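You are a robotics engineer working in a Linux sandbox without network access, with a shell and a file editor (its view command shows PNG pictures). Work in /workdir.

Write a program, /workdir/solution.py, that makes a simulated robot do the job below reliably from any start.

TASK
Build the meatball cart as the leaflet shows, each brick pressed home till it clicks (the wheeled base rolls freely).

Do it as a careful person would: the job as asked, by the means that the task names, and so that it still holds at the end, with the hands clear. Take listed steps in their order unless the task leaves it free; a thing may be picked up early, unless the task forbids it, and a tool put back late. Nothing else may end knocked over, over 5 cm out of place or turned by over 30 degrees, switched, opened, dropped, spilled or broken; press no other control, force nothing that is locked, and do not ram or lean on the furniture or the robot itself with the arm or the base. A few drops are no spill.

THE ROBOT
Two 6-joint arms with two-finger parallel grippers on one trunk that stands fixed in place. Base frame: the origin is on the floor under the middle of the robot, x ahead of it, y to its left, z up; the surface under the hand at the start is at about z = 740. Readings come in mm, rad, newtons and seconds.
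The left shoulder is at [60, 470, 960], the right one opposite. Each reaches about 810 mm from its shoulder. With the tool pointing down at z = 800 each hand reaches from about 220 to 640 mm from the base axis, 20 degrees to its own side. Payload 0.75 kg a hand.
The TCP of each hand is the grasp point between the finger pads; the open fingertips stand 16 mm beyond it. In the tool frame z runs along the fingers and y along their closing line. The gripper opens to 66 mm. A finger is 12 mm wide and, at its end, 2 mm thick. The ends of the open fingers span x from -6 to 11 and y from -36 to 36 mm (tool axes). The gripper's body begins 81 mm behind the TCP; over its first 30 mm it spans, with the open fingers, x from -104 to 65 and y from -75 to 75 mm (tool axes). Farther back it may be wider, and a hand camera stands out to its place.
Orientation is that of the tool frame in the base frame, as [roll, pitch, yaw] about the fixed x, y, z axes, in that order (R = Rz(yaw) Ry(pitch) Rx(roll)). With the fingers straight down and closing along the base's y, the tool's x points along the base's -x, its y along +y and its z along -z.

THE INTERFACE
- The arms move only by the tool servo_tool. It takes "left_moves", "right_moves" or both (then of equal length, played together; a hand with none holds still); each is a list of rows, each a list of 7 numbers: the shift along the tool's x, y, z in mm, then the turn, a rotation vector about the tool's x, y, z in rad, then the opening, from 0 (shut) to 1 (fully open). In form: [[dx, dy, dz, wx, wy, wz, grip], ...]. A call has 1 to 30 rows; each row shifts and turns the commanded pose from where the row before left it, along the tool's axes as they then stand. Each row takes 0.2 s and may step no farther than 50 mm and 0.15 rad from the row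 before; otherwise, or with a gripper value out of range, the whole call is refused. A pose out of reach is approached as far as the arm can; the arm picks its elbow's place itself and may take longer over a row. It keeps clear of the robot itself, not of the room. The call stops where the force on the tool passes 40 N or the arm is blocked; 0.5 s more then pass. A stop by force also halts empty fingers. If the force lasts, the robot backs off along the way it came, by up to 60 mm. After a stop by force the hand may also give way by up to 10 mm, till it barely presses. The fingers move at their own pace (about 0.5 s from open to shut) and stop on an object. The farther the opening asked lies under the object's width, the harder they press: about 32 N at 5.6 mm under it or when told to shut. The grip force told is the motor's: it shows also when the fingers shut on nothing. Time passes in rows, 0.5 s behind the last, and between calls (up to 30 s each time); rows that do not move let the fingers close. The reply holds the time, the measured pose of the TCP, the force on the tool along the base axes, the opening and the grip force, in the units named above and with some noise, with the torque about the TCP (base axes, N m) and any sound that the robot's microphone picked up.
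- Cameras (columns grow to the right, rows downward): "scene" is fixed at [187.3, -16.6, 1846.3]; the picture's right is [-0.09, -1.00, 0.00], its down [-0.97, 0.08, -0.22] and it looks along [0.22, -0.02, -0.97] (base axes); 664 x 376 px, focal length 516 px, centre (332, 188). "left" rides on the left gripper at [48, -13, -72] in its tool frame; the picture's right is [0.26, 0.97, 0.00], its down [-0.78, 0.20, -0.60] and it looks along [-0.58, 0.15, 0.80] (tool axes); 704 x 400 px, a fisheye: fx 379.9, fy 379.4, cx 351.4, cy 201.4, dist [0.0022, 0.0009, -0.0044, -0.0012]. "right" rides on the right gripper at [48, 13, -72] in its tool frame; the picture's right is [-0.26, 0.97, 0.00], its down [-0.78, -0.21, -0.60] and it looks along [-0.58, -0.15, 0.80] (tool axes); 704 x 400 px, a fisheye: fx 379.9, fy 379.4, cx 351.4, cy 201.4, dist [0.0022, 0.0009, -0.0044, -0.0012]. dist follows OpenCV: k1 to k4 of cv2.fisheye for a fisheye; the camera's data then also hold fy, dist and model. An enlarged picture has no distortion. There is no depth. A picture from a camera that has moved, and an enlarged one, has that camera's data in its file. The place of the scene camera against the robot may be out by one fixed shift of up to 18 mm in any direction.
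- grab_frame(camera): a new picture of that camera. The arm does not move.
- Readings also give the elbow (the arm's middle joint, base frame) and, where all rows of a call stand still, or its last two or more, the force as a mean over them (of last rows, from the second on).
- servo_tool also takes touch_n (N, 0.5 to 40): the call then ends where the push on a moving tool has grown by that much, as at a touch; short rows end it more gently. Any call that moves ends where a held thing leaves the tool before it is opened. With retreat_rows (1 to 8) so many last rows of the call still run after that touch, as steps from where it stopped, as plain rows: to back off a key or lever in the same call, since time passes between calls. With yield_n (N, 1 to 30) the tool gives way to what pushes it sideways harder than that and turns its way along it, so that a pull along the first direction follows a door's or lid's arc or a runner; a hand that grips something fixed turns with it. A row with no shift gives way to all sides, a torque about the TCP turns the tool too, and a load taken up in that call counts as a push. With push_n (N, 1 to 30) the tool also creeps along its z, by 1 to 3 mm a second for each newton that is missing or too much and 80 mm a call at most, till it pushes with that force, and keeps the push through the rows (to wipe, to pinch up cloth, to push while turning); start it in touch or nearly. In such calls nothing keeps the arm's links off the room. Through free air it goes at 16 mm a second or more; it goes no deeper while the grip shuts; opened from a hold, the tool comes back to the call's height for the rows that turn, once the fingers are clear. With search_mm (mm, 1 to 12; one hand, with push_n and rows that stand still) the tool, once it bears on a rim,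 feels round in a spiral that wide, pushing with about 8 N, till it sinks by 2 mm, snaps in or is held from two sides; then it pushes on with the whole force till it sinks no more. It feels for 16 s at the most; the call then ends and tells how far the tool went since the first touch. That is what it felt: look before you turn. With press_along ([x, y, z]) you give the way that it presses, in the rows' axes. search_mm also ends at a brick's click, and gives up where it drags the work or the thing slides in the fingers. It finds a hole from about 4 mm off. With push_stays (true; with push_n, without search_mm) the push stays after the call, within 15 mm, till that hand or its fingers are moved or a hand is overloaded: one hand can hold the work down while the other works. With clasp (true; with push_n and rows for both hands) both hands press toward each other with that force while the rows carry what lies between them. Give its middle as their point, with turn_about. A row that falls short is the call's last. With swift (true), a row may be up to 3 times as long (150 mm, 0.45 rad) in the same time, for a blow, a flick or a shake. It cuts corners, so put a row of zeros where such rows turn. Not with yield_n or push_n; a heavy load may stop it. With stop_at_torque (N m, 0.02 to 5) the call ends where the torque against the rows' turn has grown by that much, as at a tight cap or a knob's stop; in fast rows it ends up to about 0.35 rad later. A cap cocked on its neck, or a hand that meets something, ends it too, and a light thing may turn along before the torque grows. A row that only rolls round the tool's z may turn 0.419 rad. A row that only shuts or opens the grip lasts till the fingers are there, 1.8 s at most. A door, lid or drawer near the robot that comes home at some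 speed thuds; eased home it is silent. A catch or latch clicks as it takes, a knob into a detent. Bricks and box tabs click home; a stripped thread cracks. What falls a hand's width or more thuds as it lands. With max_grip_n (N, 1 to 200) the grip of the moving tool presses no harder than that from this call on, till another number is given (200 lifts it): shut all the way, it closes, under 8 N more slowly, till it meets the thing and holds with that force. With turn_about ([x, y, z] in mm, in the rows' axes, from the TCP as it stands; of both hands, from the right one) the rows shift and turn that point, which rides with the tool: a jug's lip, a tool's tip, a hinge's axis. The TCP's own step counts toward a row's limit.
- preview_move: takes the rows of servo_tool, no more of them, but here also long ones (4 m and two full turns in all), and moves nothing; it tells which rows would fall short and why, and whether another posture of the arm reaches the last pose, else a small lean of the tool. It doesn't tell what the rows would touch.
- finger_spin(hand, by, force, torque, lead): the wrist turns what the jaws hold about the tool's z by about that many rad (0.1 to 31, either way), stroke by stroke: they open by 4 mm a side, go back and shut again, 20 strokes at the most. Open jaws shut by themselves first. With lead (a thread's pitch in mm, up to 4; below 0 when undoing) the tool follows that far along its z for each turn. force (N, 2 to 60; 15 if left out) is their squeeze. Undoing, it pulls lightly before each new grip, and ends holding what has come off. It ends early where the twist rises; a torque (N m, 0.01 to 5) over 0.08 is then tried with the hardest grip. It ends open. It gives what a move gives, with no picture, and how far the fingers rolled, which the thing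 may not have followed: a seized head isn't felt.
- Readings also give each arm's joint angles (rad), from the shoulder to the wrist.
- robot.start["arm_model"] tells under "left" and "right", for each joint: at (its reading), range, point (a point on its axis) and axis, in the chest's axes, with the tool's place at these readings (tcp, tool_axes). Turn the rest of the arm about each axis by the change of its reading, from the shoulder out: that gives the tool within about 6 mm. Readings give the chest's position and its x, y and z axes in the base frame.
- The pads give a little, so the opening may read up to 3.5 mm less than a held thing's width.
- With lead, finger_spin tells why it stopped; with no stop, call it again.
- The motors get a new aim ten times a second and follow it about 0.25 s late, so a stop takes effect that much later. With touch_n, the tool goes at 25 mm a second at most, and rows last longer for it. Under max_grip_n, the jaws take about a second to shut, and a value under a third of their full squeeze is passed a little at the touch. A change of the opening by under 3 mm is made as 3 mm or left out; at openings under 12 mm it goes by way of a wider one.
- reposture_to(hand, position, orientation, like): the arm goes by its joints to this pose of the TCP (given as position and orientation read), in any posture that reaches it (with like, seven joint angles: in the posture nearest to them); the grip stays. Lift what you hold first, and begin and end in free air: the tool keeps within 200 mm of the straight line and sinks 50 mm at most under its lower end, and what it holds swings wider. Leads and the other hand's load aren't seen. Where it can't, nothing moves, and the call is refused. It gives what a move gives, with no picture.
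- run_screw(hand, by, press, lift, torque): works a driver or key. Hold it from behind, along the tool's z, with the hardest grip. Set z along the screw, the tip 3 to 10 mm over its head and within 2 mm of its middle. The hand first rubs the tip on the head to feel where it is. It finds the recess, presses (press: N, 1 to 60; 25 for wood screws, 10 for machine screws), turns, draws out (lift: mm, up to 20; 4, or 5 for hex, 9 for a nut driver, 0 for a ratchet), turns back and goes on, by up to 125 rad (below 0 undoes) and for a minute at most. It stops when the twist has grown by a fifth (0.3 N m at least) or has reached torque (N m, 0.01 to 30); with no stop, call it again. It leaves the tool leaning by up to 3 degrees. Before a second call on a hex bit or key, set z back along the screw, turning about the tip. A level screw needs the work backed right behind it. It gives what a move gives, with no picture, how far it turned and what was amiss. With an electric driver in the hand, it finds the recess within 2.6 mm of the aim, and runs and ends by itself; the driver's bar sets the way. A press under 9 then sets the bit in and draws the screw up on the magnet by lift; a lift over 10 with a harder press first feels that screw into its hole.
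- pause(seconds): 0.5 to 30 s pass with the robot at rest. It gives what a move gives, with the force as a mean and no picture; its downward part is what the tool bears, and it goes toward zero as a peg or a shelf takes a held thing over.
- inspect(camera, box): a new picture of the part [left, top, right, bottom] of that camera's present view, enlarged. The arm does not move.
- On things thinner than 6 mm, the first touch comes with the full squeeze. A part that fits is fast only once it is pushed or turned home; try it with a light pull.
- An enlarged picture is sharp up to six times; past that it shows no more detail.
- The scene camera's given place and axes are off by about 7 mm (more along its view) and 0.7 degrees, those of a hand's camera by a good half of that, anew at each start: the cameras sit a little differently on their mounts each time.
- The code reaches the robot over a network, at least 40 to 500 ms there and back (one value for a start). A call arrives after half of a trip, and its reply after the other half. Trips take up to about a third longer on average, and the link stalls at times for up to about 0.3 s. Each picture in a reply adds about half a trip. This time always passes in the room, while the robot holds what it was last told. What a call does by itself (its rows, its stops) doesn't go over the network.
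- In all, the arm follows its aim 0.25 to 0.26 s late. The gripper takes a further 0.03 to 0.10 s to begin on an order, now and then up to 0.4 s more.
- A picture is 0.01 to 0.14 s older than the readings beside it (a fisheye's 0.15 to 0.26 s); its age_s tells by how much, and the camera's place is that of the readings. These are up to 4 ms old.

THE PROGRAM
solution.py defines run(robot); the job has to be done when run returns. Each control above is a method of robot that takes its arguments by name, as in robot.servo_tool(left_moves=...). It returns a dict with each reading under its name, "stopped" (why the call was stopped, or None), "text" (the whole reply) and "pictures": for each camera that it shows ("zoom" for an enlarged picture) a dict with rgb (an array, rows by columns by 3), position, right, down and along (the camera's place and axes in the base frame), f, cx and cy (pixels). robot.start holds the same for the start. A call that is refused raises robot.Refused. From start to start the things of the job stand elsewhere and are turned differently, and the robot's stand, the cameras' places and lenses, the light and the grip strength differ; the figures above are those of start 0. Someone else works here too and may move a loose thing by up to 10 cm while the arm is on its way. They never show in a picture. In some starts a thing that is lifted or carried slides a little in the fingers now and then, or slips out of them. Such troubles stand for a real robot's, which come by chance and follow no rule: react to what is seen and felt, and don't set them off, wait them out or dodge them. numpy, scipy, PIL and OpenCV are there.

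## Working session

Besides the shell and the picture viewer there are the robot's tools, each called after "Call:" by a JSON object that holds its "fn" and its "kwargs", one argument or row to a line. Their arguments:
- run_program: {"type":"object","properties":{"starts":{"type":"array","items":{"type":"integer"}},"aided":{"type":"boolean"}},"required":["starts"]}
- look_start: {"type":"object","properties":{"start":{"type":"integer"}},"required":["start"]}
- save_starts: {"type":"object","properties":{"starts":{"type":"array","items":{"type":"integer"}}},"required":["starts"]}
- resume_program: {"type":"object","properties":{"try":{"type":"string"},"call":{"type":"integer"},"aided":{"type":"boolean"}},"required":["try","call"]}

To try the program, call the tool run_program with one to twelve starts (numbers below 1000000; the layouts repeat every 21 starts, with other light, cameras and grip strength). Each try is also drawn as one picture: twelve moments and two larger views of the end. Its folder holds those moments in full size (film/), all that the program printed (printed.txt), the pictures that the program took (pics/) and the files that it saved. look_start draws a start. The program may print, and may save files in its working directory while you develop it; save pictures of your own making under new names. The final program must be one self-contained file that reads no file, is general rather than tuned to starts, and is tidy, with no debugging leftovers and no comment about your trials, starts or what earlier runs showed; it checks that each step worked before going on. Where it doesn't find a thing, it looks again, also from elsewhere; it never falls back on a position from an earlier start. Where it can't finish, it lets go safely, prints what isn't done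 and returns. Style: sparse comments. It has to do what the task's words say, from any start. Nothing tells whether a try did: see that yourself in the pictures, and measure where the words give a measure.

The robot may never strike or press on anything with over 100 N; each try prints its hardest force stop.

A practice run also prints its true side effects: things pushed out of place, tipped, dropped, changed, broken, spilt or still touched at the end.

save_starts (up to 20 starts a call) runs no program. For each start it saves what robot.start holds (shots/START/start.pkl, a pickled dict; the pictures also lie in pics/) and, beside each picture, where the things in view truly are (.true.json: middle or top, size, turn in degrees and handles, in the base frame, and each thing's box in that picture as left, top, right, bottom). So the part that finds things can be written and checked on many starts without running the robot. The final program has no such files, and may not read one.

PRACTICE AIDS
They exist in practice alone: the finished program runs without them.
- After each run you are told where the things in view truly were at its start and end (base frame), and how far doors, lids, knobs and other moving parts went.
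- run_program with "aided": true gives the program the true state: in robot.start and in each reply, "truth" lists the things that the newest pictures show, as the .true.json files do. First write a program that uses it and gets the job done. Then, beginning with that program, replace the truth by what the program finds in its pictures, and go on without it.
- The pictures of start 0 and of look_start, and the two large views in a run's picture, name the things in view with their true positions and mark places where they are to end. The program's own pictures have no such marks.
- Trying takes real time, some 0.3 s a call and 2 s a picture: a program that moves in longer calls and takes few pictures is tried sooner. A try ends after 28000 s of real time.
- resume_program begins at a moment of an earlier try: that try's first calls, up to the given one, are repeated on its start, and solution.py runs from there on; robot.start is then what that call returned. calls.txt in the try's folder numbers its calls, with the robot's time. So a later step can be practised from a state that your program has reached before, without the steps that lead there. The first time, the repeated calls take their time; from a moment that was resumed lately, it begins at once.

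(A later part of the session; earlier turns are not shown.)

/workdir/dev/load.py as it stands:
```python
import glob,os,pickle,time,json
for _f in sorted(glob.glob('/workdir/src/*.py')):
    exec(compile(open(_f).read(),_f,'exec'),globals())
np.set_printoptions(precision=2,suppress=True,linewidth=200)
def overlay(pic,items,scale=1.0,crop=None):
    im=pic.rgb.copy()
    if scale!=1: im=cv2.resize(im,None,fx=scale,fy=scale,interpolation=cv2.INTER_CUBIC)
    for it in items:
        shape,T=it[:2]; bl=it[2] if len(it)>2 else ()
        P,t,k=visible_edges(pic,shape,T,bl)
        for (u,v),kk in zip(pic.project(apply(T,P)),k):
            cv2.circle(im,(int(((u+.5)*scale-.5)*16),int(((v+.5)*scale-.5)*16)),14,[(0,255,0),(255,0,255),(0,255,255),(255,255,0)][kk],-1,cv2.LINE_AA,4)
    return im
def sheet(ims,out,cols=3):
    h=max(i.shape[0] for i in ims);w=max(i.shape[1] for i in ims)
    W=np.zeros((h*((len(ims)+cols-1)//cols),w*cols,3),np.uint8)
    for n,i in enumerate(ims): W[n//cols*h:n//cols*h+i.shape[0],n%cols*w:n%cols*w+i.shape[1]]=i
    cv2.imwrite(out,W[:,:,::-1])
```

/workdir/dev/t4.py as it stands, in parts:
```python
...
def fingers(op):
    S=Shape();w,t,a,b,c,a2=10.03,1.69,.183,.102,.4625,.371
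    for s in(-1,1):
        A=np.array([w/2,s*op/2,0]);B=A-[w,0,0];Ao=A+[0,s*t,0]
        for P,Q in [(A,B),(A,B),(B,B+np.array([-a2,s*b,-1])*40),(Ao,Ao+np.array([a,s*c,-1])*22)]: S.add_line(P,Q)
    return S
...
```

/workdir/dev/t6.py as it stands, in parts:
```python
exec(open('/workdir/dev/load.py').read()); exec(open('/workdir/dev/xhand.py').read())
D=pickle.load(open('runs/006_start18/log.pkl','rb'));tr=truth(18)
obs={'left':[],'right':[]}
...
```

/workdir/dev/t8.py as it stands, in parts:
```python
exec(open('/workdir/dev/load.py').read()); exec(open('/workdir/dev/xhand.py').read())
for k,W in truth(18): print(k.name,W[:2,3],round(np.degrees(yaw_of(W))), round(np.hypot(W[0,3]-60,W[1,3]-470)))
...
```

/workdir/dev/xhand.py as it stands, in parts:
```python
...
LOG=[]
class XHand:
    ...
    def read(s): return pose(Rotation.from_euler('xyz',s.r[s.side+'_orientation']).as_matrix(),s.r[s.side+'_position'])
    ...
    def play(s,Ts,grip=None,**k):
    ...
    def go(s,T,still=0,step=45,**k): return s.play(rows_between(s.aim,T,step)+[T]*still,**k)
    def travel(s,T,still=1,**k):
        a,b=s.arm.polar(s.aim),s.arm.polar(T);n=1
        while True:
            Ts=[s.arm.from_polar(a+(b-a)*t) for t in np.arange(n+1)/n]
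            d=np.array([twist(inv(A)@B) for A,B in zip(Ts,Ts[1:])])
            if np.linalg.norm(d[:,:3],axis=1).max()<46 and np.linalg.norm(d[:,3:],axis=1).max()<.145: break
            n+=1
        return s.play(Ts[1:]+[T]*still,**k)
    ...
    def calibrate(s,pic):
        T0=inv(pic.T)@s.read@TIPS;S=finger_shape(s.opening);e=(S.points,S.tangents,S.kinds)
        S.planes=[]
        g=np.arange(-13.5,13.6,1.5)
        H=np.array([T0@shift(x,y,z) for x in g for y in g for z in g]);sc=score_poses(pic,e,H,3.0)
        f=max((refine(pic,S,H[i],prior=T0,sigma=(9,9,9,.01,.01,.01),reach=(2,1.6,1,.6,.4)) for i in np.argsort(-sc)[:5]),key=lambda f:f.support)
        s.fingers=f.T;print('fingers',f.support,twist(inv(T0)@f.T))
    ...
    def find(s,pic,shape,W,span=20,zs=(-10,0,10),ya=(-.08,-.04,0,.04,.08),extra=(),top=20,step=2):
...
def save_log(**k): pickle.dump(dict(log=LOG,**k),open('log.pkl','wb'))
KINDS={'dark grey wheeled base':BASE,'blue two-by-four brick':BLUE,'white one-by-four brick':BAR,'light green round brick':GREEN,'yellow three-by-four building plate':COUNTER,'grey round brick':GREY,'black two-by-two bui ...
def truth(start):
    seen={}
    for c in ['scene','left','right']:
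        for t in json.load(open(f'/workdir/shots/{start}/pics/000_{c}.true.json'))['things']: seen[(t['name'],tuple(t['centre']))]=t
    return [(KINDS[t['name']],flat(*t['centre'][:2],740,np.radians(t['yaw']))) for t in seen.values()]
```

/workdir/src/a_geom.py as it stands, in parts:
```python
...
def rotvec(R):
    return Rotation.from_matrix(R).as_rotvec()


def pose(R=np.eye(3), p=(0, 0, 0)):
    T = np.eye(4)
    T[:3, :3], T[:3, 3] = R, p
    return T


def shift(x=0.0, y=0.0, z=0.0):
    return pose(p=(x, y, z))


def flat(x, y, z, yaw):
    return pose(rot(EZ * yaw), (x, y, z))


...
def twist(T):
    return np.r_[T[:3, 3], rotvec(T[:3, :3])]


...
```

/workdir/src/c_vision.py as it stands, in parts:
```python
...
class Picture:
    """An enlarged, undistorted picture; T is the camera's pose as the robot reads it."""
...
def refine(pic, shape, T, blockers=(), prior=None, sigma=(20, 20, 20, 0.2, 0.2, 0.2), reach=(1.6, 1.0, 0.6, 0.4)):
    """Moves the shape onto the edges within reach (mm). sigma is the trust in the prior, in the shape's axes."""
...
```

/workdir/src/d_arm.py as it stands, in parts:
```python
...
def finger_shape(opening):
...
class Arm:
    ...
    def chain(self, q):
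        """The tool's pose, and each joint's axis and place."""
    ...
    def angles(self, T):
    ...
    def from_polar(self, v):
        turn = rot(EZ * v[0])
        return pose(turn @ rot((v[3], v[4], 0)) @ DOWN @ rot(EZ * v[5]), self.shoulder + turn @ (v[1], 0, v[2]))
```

View /tmp/s.png

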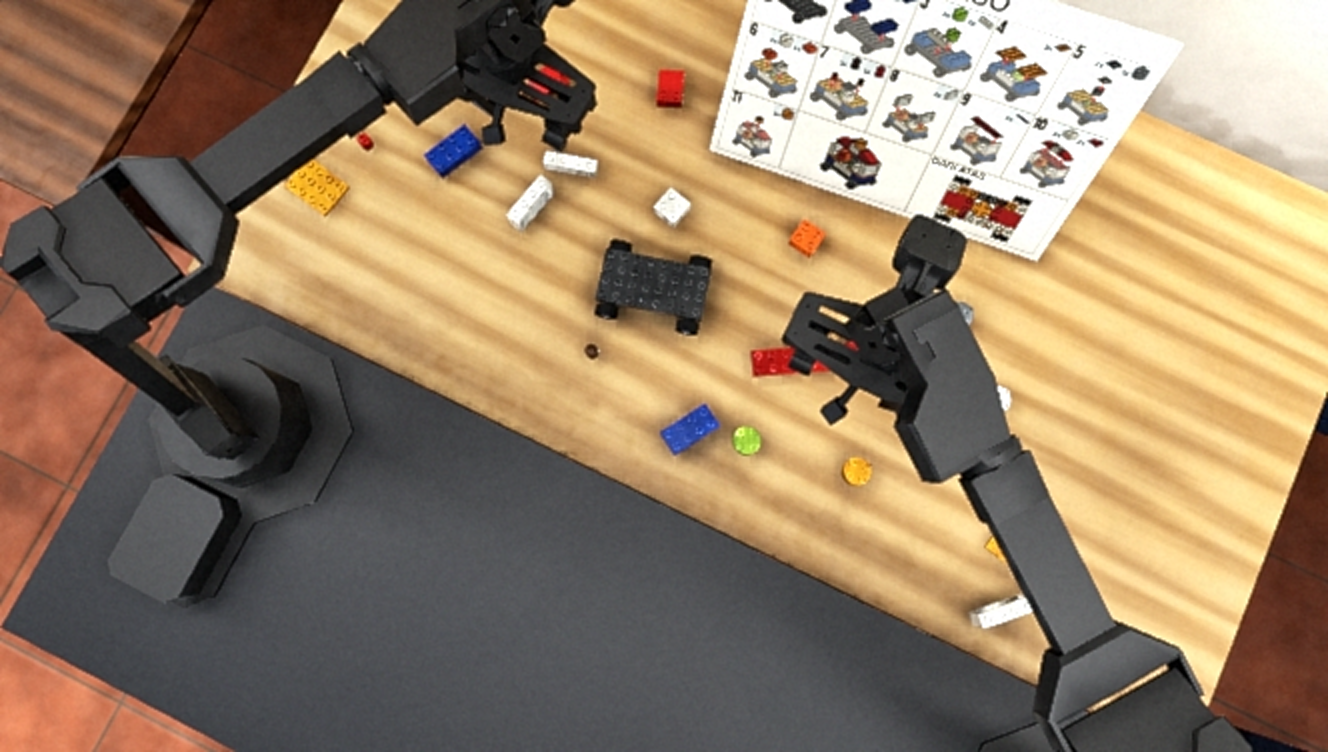

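```bash
cd /workdir && cat >> dev/xhand.py <<'E'
class YHand(XHand):
    dq=np.zeros(6);held=None
    def true(s,read): return s.arm.chain(s.arm.angles(read)+s.dq)[0]@TIPS
    def told(s,X): return s.arm.chain(s.arm.angles(X@inv(TIPS))-s.dq)[0]
    @property
    def tips(s): return s.true(s.read)
    def cam(s,pic): return s.true(pic.read)@inv(s.fingers)
    def block(s,pic):
        b=[(finger_shape(pic.opening),s.fingers,0.6)]
        if s.held: b.append((s.held[0].shape,s.fingers@s.held[1],0.6))
        return b
    def rel(s,X,**k):
        dq=s.arm.angles(s.told(X))-s.arm.angles(s.read)
        return s.go(s.arm.chain(s.arm.angles(s.aim)+dq)[0],**k)
    def miss(s,X):
        Y=s.tips;return np.r_[X[:3,3]-Y[:3,3],np.degrees(rotvec(X[:3,:3]@Y[:3,:3].T))]
    def fine(s,X,tol=(.4,.4,.8,.5,.5,.4),n=6,gain=1.0):
        for i in range(n):
            e=s.miss(X);print('   fine',i,e,s.force)
            if (np.abs(e)<tol).all(): break
            dq=s.arm.angles(s.told(X))-s.arm.angles(s.read)
            s.go(s.arm.chain(s.arm.angles(s.aim)+gain*dq)[0])
    def best(s,W,Gs):
        return min((W@G for G in Gs),key=lambda X:abs(s.arm.angles(X)[5]))
    def inhand(s,pic,kind,H):
        T=s.fingers@H;bl=[(finger_shape(pic.opening),s.fingers,0.6)]
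        f=refine(pic,kind.shape,T,bl,sigma=(3,3,3,.05,.05,.05),reach=(3,2.5,2,1.6,1,.6,.4))
        H2=inv(s.fingers)@f.T;d=twist(inv(H)@H2);print('   inhand',round(f.support,2),f.count,d[:3],np.degrees(d[3:]))
        LOG[-1].setdefault('held',(kind.name,f.T));return H2
    def say(s,tag=''):
        r=s.r;print(tag,'t',r['time'],'stop',r['stopped'],'F',s.force,'open',s.opening,'grip',r[s.side+'_grip_force'],'|',[l for l in r['text'].split('\n') if not l.startswith(('left','right','chest','time'))])
def grasps(z,turns=(0,np.pi)): return [flat(0,0,z,a)@pose(DOWN) for a in turns]
def cell(i,j,z,yaw=0): return flat((i-3.5)*16,(j-1.5)*16,DECK+z,yaw)
E
cat > solution.py <<'E'
exec(open('/workdir/dev/load.py').read()); exec(open('/workdir/dev/xhand.py').read())
def run(robot):
    try: main(robot)
    finally: save_log(fingers={h.side:h.fingers for h in H})
H=[]
def main(robot):
    L,R=YHand(robot,'left'),YHand(robot,'right');H.extend([L,R])
    L.dq=np.array([12,-5,7,-51,-19,68])*1e-3
    tr=truth(18)
    R.travel(R.arm.from_polar([-.2,380,0,0,0,0]))
    h=L;h.calibrate(h.pic(tag='fingers'))
    B=tr[0][1];W=tr[2][1];k=BLUE
    X=h.best(W,grasps(6))
    h.travel(h.told(shift(z=120)@X),still=0)
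    h.go(h.told(shift(z=45)@X),still=2,grip=50/66)
    pic=h.pic(tag='pre');W=h.cam(pic)@h.find(pic,k.shape,W).T
    X=h.best(W,grasps(6))
    h.rel(shift(z=22)@X);h.fine(shift(z=22)@X,tol=(1,1,2,1,1,1))
    pic=h.pic(tag='pre2');W=h.cam(pic)@h.find(pic,k.shape,W,span=4,zs=(0,),ya=(0,)).T
    X=h.best(W,grasps(6))
    h.rel(X,step=12);h.fine(X,tol=(1,1,1,1,1,1))
    h.play([h.aim],grip=0);h.say('shut')
    Hd=inv(h.tips)@W
    pic=h.pic(tag='shut');Hd=h.inhand(pic,k,Hd)
    h.go(shift(z=70)@h.aim,still=1,step=30);h.say('lift')
    pic=h.pic(tag='lift');Hd=h.inhand(pic,k,Hd);h.held=k,Hd
    def target(B):
        return h.best(B,[cell(.5,1.5,0,a)@inv(Hd) for a in (np.pi/2,-np.pi/2)])
    X=target(B)
    h.travel(h.told(shift(z=70)@X),still=0)
    h.go(h.told(shift(z=35)@X),still=2)
    pic=h.pic(tag='base');B=h.cam(pic)@h.find(pic,BASE.shape,B,top=DECK,span=10).T
    X=target(B)
    h.rel(shift(z=9)@X,step=15);h.fine(shift(z=9)@X)
    pic=h.pic(tag='base2');B=h.cam(pic)@h.find(pic,BASE.shape,B,top=DECK,span=2,zs=(0,),ya=(0,)).T
    Hd=h.inhand(pic,k,Hd);X=target(B)
    h.fine(shift(z=6)@X)
    pic=h.pic(tag='base3');B=h.cam(pic)@h.find(pic,BASE.shape,B,top=DECK,span=2,zs=(0,),ya=(0,)).T
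    X=target(B);print('before',h.miss(X))
    for n in range(8):
        h.go(shift(z=-2.5)@h.aim);h.say('down');print('      miss',h.miss(X))
        if n in(2,4): 
            pic=h.pic(tag='down');B2=h.cam(pic)@h.find(pic,BASE.shape,B,top=DECK,span=2,zs=(0,),ya=(0,)).T;H2=h.inhand(pic,k,Hd)
            d=twist(inv(B2@cell(.5,1.5,0,0))@h.tips@H2);print('   brick on base',d[:3],np.degrees(d[3:]))
    h.play([h.aim]*5,push_n=25);h.say('push');print('      miss',h.miss(X));print(h.r['text'])
    pic=h.pic(tag='pushed');B2=h.cam(pic)@h.find(pic,BASE.shape,B,top=DECK,span=2,zs=(0,),ya=(0,)).T;H2=h.inhand(pic,k,Hd)
    d=twist(inv(B2@cell(.5,1.5,0,0))@h.tips@H2);print('   brick on base',d[:3],np.degrees(d[3:]))
    h.play([h.aim],grip=45/66);h.say('open');h.held=None
    h.go(shift(z=50)@h.aim,still=2,step=20)
    pic=h.pic(tag='after')
E
```

```text
(no output)
```

Call:
{"fn": "run_program", "kwargs": {
  "starts": [18]
}}

```text
start 18: the program ran to its end; ended at 35 s after 43 calls; force stops 0; side effects: none; picture: runs/007_start18/film.png
truly, at the start (base frame, mm): dark grey wheeled base middle [407.0, 156.0, 758.0], turned -76.0 degrees; blue two-by-four brick middle [271.0, 44.0, 752.0], turned 149.0 degrees; blue two-by-four brick middle [455.0, 454.0, 752.0], turned -25.0 degrees; white one-by-four brick middle [503.0, 316.0, 752.0], turned 105.0 degrees; light green round brick middle [288.0, -22.0, 752.0], turned 113.0 degrees; yellow three-by-four building plate middle [324.0, -352.0, 745.0], turned 168.0 degrees; yellow three-by-four building plate middle [343.0, 586.0, 745.0], turned -101.0 degrees; grey round brick middle [534.0, -186.0, 752.0], turned -175.0 degrees; black two-by-two building plate middle [391.0, -226.0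, 745.0], turned 134.0 degrees; orange two-by-two brick middle [543.0, 17.0, 752.0], turned -99.0 degrees; white round brick middle [459.0, -264.0, 752.0], turned -68.0 degrees; red round brick middle [418.0, 557.0, 752.0], turned -128.0 degrees; brown round brick middle [305.0, 189.0, 752.0], turned 147.0 degrees; white one-by-four window frame middle [434.0, 335.0, 761.0], turned -12.0 degrees; white one-by-four window frame middle [239.0, -362.0, 761.0], turned -46.0 degrees; red two-by-eight building plate middle [408.0, -44.0, 745.0], turned -60.0 degrees
truly, at the end (base frame, mm): dark grey wheeled base middle [407.0, 153.0, 758.0], turned -76.0 degrees; blue two-by-four brick middle [271.0, 44.0, 752.0], turned 149.0 degrees; blue two-by-four brick middle [397.0, 199.0, 788.0], turned 14.0 degrees; white one-by-four brick middle [503.0, 316.0, 752.0], turned 105.0 degrees; light green round brick middle [288.0, -22.0, 752.0], turned 113.0 degrees; yellow three-by-four building plate middle [324.0, -352.0, 745.0], turned 168.0 degrees; yellow three-by-four building plate middle [343.0, 586.0, 745.0], turned -101.0 degrees; grey round brick middle [534.0, -186.0, 752.0], turned -175.0 degrees; black two-by-two building plate middle [391.0, -226.0, 745.0], turned 134.0 degrees; orange two-by-two brick middle [543.0, 17.0, 752.0], turned -99.0 degrees; white round brick middle [459.0, -264.0, 752.0], turned -68.0 degrees; red round brick middle [418.0, 557.0, 752.0], turned -128.0 degrees; brown round brick middle [305.0, 189.0, 752.0], turned 147.0 degrees; white one-by-four window frame middle [434.0, 335.0, 761.0], turned -12.0 degrees; white one-by-four window frame middle [239.0, -362.0, 761.0], turned -46.0 degrees; red two-by-eight building plate middle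 [408.0, -44.0, 745.0], turned -60.0 degrees
06  0.07  0.37]
down t 24.7 stop None F [ 1.5 -2.2 -0.7] open 30.8 grip 32.7 | []
      miss [-0.05  0.4  -4.42  0.07  0.07  0.48]
down t 25.5 stop None F [ 0.3 -0.9  2.2] open 30.8 grip 32.8 | []
      miss [-1.28  0.8  -4.51  0.3   0.45  0.48]
down t 26.2 stop None F [-0.4 -0.1  3.6] open 30.8 grip 33.3 | []
      miss [-1.85  1.51 -4.42  0.42  0.62  0.48]
   find 0.72 73 [407.86 156.07 741.02] [-0.39 -0.23 -0.47]
   inhand 0.87 191 [ 0.    0.01 -0.01] [ 0.01  0.02 -0.02]
   brick on base [1.61 1.39 4.59] [ 0.18 -0.38 89.98]
down t 27.2 stop None F [-4.   2.6  9.3] open 30.8 grip 33.1 | []
      miss [-2.08  1.73 -4.43  0.53  0.66  0.48]
down t 27.9 stop None F [-5.9  0.8 12.7] open 30.8 grip 32.0 | []
      miss [-2.57  3.43 -4.04  0.75  0.91  0.59]
   find 0.75 76 [408.66 153.8  741.49] [-0.9  -0.46 -0.55]
   inhand 0.88 196 [-0.06  0.08  0.01] [0.15 0.88 0.03]
   brick on base [1.55 1.34 4.22] [-0.17  0.47 89.99]
down t 28.9 stop None F [-5.7  3.3 15.3] open 30.8 grip 32.9 | []
      miss [-3.25  4.91 -3.53  0.84  1.17  0.59]
down t 29.7 stop None F [-6.2  2.8 17.8] open 30.8 grip 33.4 | []
      miss [-4.06  7.56 -3.76  1.18  1.4   0.6 ]
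down t 30.4 stop None F [-7.   2.4 21.4] open 30.8 grip 33.0 | []
      miss [-4.58  9.39 -3.69  1.5   1.69  0.66]
push t 32.0 stop None F [-10.3   3.5  28.5] open 30.8 grip 33.0 | []
      miss [-5.84 14.92 -3.62  2.11  2.43  0.79]
time: 32.0
left_position: [404.6, 191.7, 791.8]
left_orientation: [-3.133, 0.063, -2.869]
left_contact_force: [-10.3, 3.5, 28.5]
left_mean force: [-8.93, 3.0, 26.24]
left_wrist_torque: [0.23, 0.56, 0.0]
left_opening: 30.8
left_grip_force: 33.0
left_joint angles: [0.7, 0.545, 0.0, 1.733, -0.063, 0.822, 1.012]
left_elbow: [218.1, 337.2, 1186.1]
right_position: [430.5, -542.3, 951.5]
right_orientation: [3.124, -0.016, 2.937]
right_contact_force: [3.8, 0.1, 0.0]
right_mean force: [3.21, -0.57, -0.75]
right_wrist_torque: [0.04, 0.07, -0.04]
right_opening: 66.0
right_grip_force: 0.2
right_joint angles: [-0.202, 0.127, 0.0, 1.778, 0.017, 1.253, -0.005]
right_elbow: [155.0, -489.1, 1250.0]
left joints allow a turn about the tool's z of: [4.014, -1.92]
chest position: [-0.5, -0.2, 960.0]
chest axes: [[1.0, 0.0, 0.0004], [0.0, 1.0, 0.0002], [-0.0004, -0.0002, 1.0]]
   find 0.46 68 [407.83 157.61 743.01] [-1.56 -0.77 -0.72]
   inhand 0.88 197 [-0.22  0.08  0.15] [0.23 2.64 0.06]
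   brick on base [17.82  1.27  2.73] [-1.49  0.35 89.99]
open t 32.9 stop None F [-5.2 -0.5 24.3] open 44.8 grip 0.1 | []
```

```bash
cd /workdir && head -48 runs/007_start18/printed.txt; cat > dev/show.py <<'E'
import sys
exec(open('/workdir/dev/load.py').read()); exec(open('/workdir/dev/xhand.py').read())
D=pickle.load(open(sys.argv[1]+'/log.pkl','rb'))
ims=[]
P=[l for l in D['log'] if l['kind']=='pic']
sel=[int(a) for a in sys.argv[2].split(',')] if len(sys.argv)>2 else range(len(P))
names={k.name:k for k in list(KINDS.values())+[RIDGE,LAMP]}
for n in sel:
    l=P[n];pic=Picture(l['pic']);it=[]
    if len(sys.argv)>3:
        if 'held' in l: it.append((names[l['held'][0]].shape,l['held'][1]))
        if 'fits' in l and l['tag'] not in('pre','pre2'): it.append((BASE.shape,l['fits'][-1][0],it[:1] and [(it[0][0],it[0][1],.6)]))
    im=overlay(pic,it);cv2.putText(im,f"{n} {l['tag']}",(5,25),0,.9,(255,255,0),2);ims.append(im)
sheet(ims,'/tmp/s.png',3 if len(ims)>4 else 2)
E
python3 dev/show.py runs/007_start18 2,4,5,7,10,11
```

```text
fingers 0.9959450308574594 [ 1.81 -2.94 -1.09 -0.   -0.01  0.01]
   find 0.91 202 [455.21 451.68 741.39] [-0.11  0.09  0.68]
   fine 0 [ 0.53 -0.11  0.09  0.09 -0.    0.35] [-0.8  0.   3.7]
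   find 0.9 202 [453.94 451.25 737.77] [-0.06  0.31 -0.01]
   fine 0 [ 2.51 -0.25  0.93 -0.05 -0.69  0.  ] [-7.5  1.6  5.8]
   fine 1 [ 0.26  0.2   1.03  0.07 -0.2  -0.18] [-5.5  0.9  2.4]
   fine 2 [-0.56  0.28  0.44  0.01 -0.05 -0.24] [-6.1  0.8  1.8]
shut t 11.4 stop None F [-4.6  0.2  1.2] open 30.8 grip 33.4 | []
   inhand 0.43 94 [-1.17  0.18  4.4 ] [0.77 0.51 0.08]
lift t 12.9 stop None F [ 0.2  0.7 -8.9] open 30.8 grip 33.1 | []
   inhand 0.88 190 [ 2.34 -0.21  0.12] [-0.73 -0.76 -0.14]
   find 0.81 135 [407.5  156.24 740.67] [ 0.52 -0.22  0.92]
   fine 0 [ 1.87 -1.24 -0.   -0.03 -0.12 -0.05] [-1.8  1.3  4. ]
   fine 1 [ 1.75 -1.27  1.99 -0.04 -0.12 -0.06] [-2.   2.   3.4]
   fine 2 [ 0.    0.07  0.39  0.1   0.04 -0.05] [-7.2  6.1  1.1]
   find 0.76 59 [408.86 155.25 741.91] [-0.09 -0.24 -0.08]
   inhand 0.88 192 [-0.05  0.06  0.12] [0.41 0.36 0.21]
   fine 0 [ 1.35 -0.89 -1.61 -0.3  -0.65 -0.34] [-7.2  6.1  1.1]
   fine 1 [-2.35  1.28 -1.29  0.19  0.25 -0.01] [ 1.4 -0.7  3. ]
   fine 2 [-0.51  0.2   0.32 -0.17 -0.1   0.21] [-1.4  0.9  2.3]
   fine 3 [-0.04  0.59  0.43 -0.16  0.02  0.21] [0.2 0.1 1.8]
   fine 4 [ 1.77  0.56  1.77  0.03 -0.21 -0.08] [ 4.8 -3.1  1.2]
   fine 5 [ 1.88  0.36  1.88 -0.03 -0.24 -0.26] [ 2.9 -2.8 -1.2]
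   find 0.66 55 [407.97 156.65 740.85] [0.45 0.12 0.29]
before [ 0.05  0.51 -4.32  0.06  0.07  0.37]
down t 24.7 stop None F [ 1.5 -2.2 -0.7] open 30.8 grip 32.7 | []
      miss [-0.05  0.4  -4.42  0.07  0.07  0.48]
down t 25.5 stop None F [ 0.3 -0.9  2.2] open 30.8 grip 32.8 | []
      miss [-1.28  0.8  -4.51  0.3   0.45  0.48]
down t 26.2 stop None F [-0.4 -0.1  3.6] open 30.8 grip 33.3 | []
      miss [-1.85  1.51 -4.42  0.42  0.62  0.48]
   find 0.72 73 [407.86 156.07 741.02] [-0.39 -0.23 -0.47]
   inhand 0.87 191 [ 0.    0.01 -0.01] [ 0.01  0.02 -0.02]
   brick on base [1.61 1.39 4.59] [ 0.18 -0.38 89.98]
down t 27.2 stop None F [-4.   2.6  9.3] open 30.8 grip 33.1 | []
      miss [-2.08  1.73 -4.43  0.53  0.66  0.48]
down t 27.9 stop None F [-5.9  0.8 12.7] open 30.8 grip 32.0 | []
      miss [-2.57  3.43 -4.04  0.75  0.91  0.59]
   find 0.75 76 [408.66 153.8  741.49] [-0.9  -0.46 -0.55]
   inhand 0.88 196 [-0.06  0.08  0.01] [0.15 0.88 0.03]
   brick on base [1.55 1.34 4.22] [-0.17  0.47 89.99]
down t 28.9 stop None F [-5.7  3.3 15.3] open 30.8 grip 32.9 | []
      miss [-3.25  4.91 -3.53  0.84  1.17  0.59]
down t 29.7 stop None F [-6.2  2.8 17.8] open 30.8 grip 33.4 | []
      miss [-4.06  7.56 -3.76  1.18  1.4   0.6 ]
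down t 30.4 stop None F [-7.   2.4 21.4] open 30.8 grip 33.0 | []
      miss [-4.58  9.39 -3.69  1.5   1.69  0.66]
push t 32.0 stop None F [-10.3   3.5  28.5] open 30.8 grip 33.0 | []
```

View /tmp/s.png

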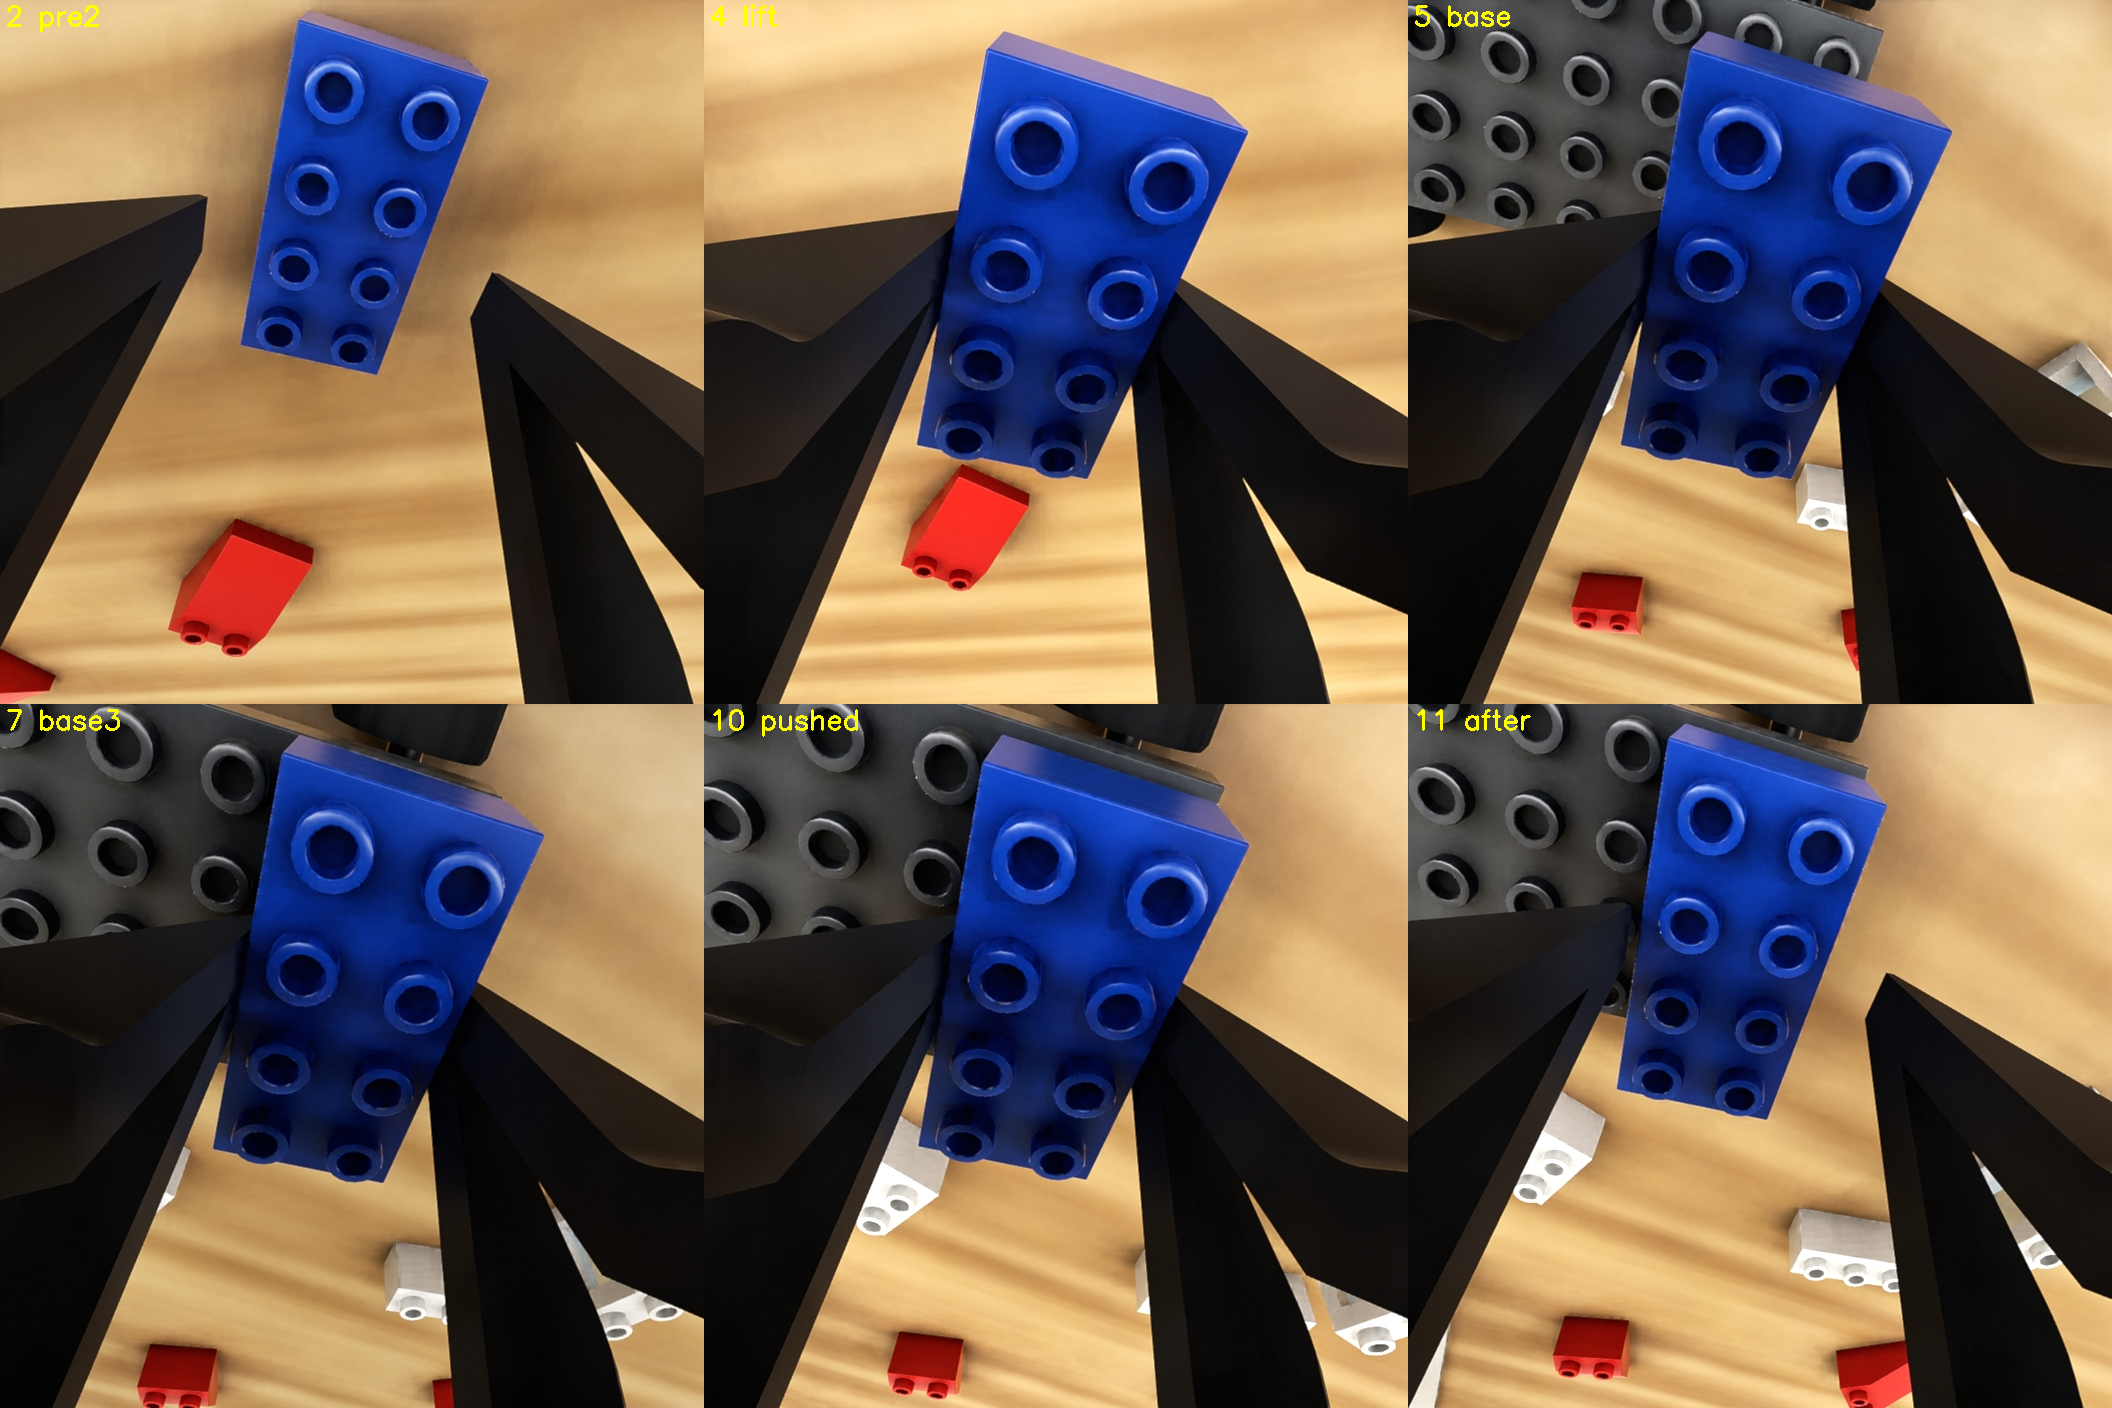

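```bash
cd /workdir && cat > dev/t9.py <<'E'
exec(open('/workdir/dev/load.py').read()); exec(open('/workdir/dev/xhand.py').read())
import sys
D=pickle.load(open(sys.argv[1]+'/log.pkl','rb'))
st=pickle.load(open('/workdir/shots/0/start.pkl','rb'));arm=Arm(st['arm_model']['left'],np.array(st['chest position']))
print(arm.lengths,arm.shoulder)
M=[l for l in D['log'] if l['kind']=='move' and l['h']=='left']
print(M[3]['r'])
P=[l for l in D['log'] if l['kind']=='pic'];print({k:v for k,v in P[3]['pic'].items() if k!='rgb'})
for l in M:
    r=l['r'];T=pose(Rotation.from_euler('xyz',r['left_orientation']).as_matrix(),r['left_position'])
    q=arm.angles(T);qa=arm.angles(l['cmd']);_,ax,pl=arm.chain(q)
    F=np.array(r['left_contact_force']);Mo=np.array(r['left_wrist_torque'])
    tau=np.array([a@(np.cross(T[:3,3]-p,F)/1e3+Mo) for a,p in zip(ax,pl)])
    print(r['time'],'q',(q*1e3).round(1),'lag',((qa-q)*1e3).round(1),'tau',-tau)
E
python3 dev/t9.py runs/007_start18
```

```text
[np.float64(305.87038104399716), np.float64(300.07162478315075), np.float64(199.72976743590326)] [ 60.1 470.  960. ]
{'stopped': None, 'text': "time: 8.9\nleft_position: [454.3, 451.9, 756.8]\nleft_orientation: [3.124, -0.044, 2.735]\nleft_contact_force: [-7.5, 1.6, 5.8]\nleft_wrist_torque: [0.13, 0.28, 0.0]\nleft_opening: 50.0\nleft_grip_force: 0.1\nleft_joint angles: [0.061, 0.55, 0.0, 1.887, -0.045, 0.742, -0.312]\nleft_elbow: [266.9, 457.1, 1185.0]\nright_position: [431.1, -542.2, 950.7]\nright_orientation: [3.124, -0.019, 2.937]\nright_contact_force: [9.1, -1.6, -0.3]\nright_wrist_torque: [0.06, 0.18, -0.04]\nright_opening: 66.0\nright_grip_force: 0.1\nright_joint angles: [-0.201, 0.133, 0.0, 1.775, 0.017, 1.253, -0.005]\nright_elbow: [157.1, -489.9, 1249.9]\nleft joints allow a turn about the tool's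 z of: [2.618, -3.316]\nchest position: [-0.2, -0.0, 960.0]\nchest axes: [[1.0, 0.0, 0.0001], [0.0, 1.0, 0.0], [-0.0001, 0.0, 1.0]]", 'time': 8.9, 'left_position': [454.3, 451.9, 756.8], 'left_orientation': [3.124, -0.044, 2.735], 'left_contact_force': [-7.5, 1.6, 5.8], 'left_wrist_torque': [0.13, 0.28, 0.0], 'left_opening': 50.0, 'left_grip_force': 0.1, 'left_joint angles': [0.061, 0.55, 0.0, 1.887, -0.045, 0.742, -0.312], 'left_elbow': [266.9, 457.1, 1185.0], 'right_position': [431.1, -542.2, 950.7], 'right_orientation': [3.124, -0.019, 2.937], 'right_contact_force': [9.1, -1.6, -0.3], 'right_wrist_torque': [0.06, 0.18, -0.04], 'right_opening': 66.0, 'right_grip_force': 0.1, 'right_joint angles': [-0.201, 0.133, 0.0, 1.775, 0.017, 1.253, -0.005], 'right_elbow': [157.1, -489.9, 1249.9], "left joints allow a turn about the tool's z of": [2.618, -3.316], 'chest position': [-0.2, -0.0, 960.0], 'chest axes': [[1.0, 0.0, 0.0001], [0.0, 1.0, 0.0], [-0.0001, 0.0, 1.0]]}
{'position': array([409.9, 456.4, 830. ]), 'right': array([0.15, 0.99, 0.03]), 'down': array([ 0.81, -0.14,  0.58]), 'along': array([ 0.57, -0.06, -0.82]), 'f': 538.9, 'cx': 355.0, 'cy': 355.0, 'age_s': 0.175}
5.2 q [ -54.7  473.2 1611.8   42.8 1067.8  327.4] lag [-2.1  8.6  4.5  8.2 -7.4 -3.9] tau [0.11 1.42 1.3  0.1  0.02 0.06]
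6.5 q [ -56.7  618.9 1685.1   44.6  842.8  325.3] lag [-0.1  9.3 -0.9  6.4  3.4 -1.9] tau [-0.33  2.01  1.64 -0.02  0.07  0.09]
7.6 q [ -60.5  678.4 1692.    46.1  789.7  317.7] lag [ -1.1  10.4  -3.4   8.6   4.8 -10.6] tau [-0.02  1.14  0.24  0.05 -0.36  0.02]
8.9 q [ -61.8  744.6 1692.4   46.6  740.6  310.2] lag [ -1.2   7.7  -3.    8.   -5.  -10.3] tau [-0.49  0.46 -2.45 -0.21 -1.85 -0.01]
9.7 q [ -61.6  745.5 1690.7   43.7  732.6  309.4] lag [-1.5  4.  -0.8 10.3 -6.9 -9.1] tau [-0.25 -0.49 -2.23 -0.11 -1.44 -0.01]
10.4 q [ -62.3  744.6 1689.4   45.5  732.3  306.4] lag [-1.1  1.2  2.6 10.8 -8.4 -5. ] tau [-0.15 -0.51 -2.27 -0.13 -1.22 -0.05]
11.4 q [ -62.6  745.1 1688.5   45.6  732.7  308.1] lag [-0.9  0.8  3.4 10.7 -8.8 -6.7] tau [-0.09 -0.43 -1.72  0.13 -0.9   0.1 ]
12.9 q [ -63.9  602.3 1671.5   44.7  905.7  314.9] lag [  0.5 -17.6  -3.2   2.6   2.9  -0.4] tau [-0.24 -3.13 -1.55 -0.13  0.45 -0.03]
14.7 q [-672.5  609.4 1495.7   52.2 1051.9 -969.8] lag [-2.7  2.8  1.1 -6.7 -0.2 -6.1] tau [ 0.06 -1.03 -3.49  0.22 -1.73  0.03]
15.9 q [-671.1  671.5 1514.7   53.1  967.2 -977.7] lag [-4.1  4.1 12.4 -8.  -9.3  2.4] tau [-0.19  1.25  0.6  -0.01 -0.35  0.03]
17.3 q [ -680.7   722.4  1547.4    55.9   895.5 -1004.3] lag [-4.1  8.6  4.  -6.8 -7.3  2.5] tau [ 0.01  1.14 -0.18  0.06 -0.67  0.01]
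18.1 q [ -680.6   726.8  1547.8    56.1   890.7 -1004.5] lag [-4.2  8.7 -4.9 -5.9 -0.6  2.7] tau [-0.23  0.63 -0.71  0.04 -0.94  0.06]
18.8 q [ -680.4   727.   1540.5    55.9   894.2 -1004. ] lag [-4.6  8.6 -6.5 -4.7  2.7  2.5] tau [-0.13 -0.74 -3.12  0.03 -1.56 -0.03]
19.8 q [ -680.6   728.8  1538.3    60.    876.9 -1001.2] lag [-5.6  7.8  0.8 -4.8  1.8  1.7] tau [-0.2   1.26  1.    0.02  0.01  0.06]
20.7 q [-681.9  731.6 1540.    61.5  881.1 -999.5] lag [-5.3  4.   6.4 -6.4 -3.3 -0.8] tau [ 0.04  0.81 -0.04  0.1  -0.24  0.02]
21.5 q [ -683.8   730.5  1542.5    63.    877.9 -1002.5] lag [-3.1  1.4  9.5 -9.5 -5.1 -0.3] tau [-0.17  0.66  0.31  0.05 -0.12  0.07]
22.3 q [ -683.8   730.5  1548.5    56.4   873.1 -1003.4] lag [-0.9 -1.2  6.6 -6.  -2.3  1.1] tau [-0.27  1.11  2.16 -0.12  0.77  0.03]
23.0 q [ -683.9   730.7  1548.6    57.    873.8 -1006.8] lag [ 1.4 -4.   3.6 -3.1 -0.   6. ] tau [0.1  0.15 1.31 0.14 0.8  0.08]
23.8 q [ -684.5   732.5  1547.3    66.2   874.7 -1007.5] lag [ 4.2 -8.6  1.9 -9.3  1.3 11.6] tau [ 0.23 -0.57  0.4   0.2   0.62  0.07]
24.7 q [ -684.2   732.2  1547.3    66.2   874.8 -1005.2] lag [ 3.9 -3.   2.8 -9.  -5.   8.8] tau [ 0.27 -0.2   0.52  0.18  0.19  0.06]
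25.5 q [ -683.6   730.9  1549.4    67.5   866.3 -1005.7] lag [  3.4   3.6   1.6 -10.1  -2.7   8.8] tau [ 0.18  0.72  0.45  0.11 -0.2   0.03]
26.2 q [ -684.1   731.4  1548.9    67.7   862.7 -1006.4] lag [ 3.8  8.5  2.9 -9.9 -5.3  9. ] tau [ 0.08  1.16  0.37  0.08 -0.4   0.04]
27.2 q [ -683.6   731.2  1549.1    66.2   860.9 -1005. ] lag [ 3.4 14.1  3.4 -8.2 -9.6  7.2] tau [ 0.18  2.68 -0.3   0.1  -1.49 -0.04]
27.9 q [ -685.9   732.6  1548.3    66.1   854.6 -1005.3] lag [ 5.7 18.2  4.9 -7.7 -9.4  6.9] tau [ 1.3   4.05  0.3   0.53 -1.57 -0.03]
28.9 q [ -688.4   734.9  1546.3    68.5   849.8 -1009.5] lag [  8.2  21.4   7.5  -9.8 -10.6  10.7] tau [ 0.36  5.    0.38  0.26 -1.82  0.01]
29.7 q [ -691.    736.5  1542.4    65.7   845.2 -1010. ] lag [ 10.7  25.3  11.9  -6.7 -12.1  10.8] tau [ 0.72  6.13  0.98  0.28 -1.78 -0.02]
30.4 q [ -692.9   736.6  1542.6    64.1   837.3 -1010. ] lag [ 12.6  30.7  12.1  -4.8 -10.3  10.2] tau [ 1.07  7.65  1.69  0.41 -1.82 -0.  ]
32.0 q [ -700.8   739.4  1538.3    64.5   822.4 -1016. ] lag [0. 0. 0. 0. 0. 0.] tau [ 1.66 10.34  2.18  0.58 -2.32 -0.02]
32.9 q [ -701.4   745.2  1538.4    61.4   809.  -1003.8] lag [  0.6  -5.8  -0.1   3.1  13.4 -12.2] tau [ 1.76 10.28  4.42  0.55 -0.34 -0.11]
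34.5 q [-681.1  706.1 1528.2   61.5  931.8 -999.6] lag [-19.7 -64.9 -20.5  -3.5  19.   -6.2] tau [ 0.13 -3.11 -1.15  0.06  0.65 -0.01]
```

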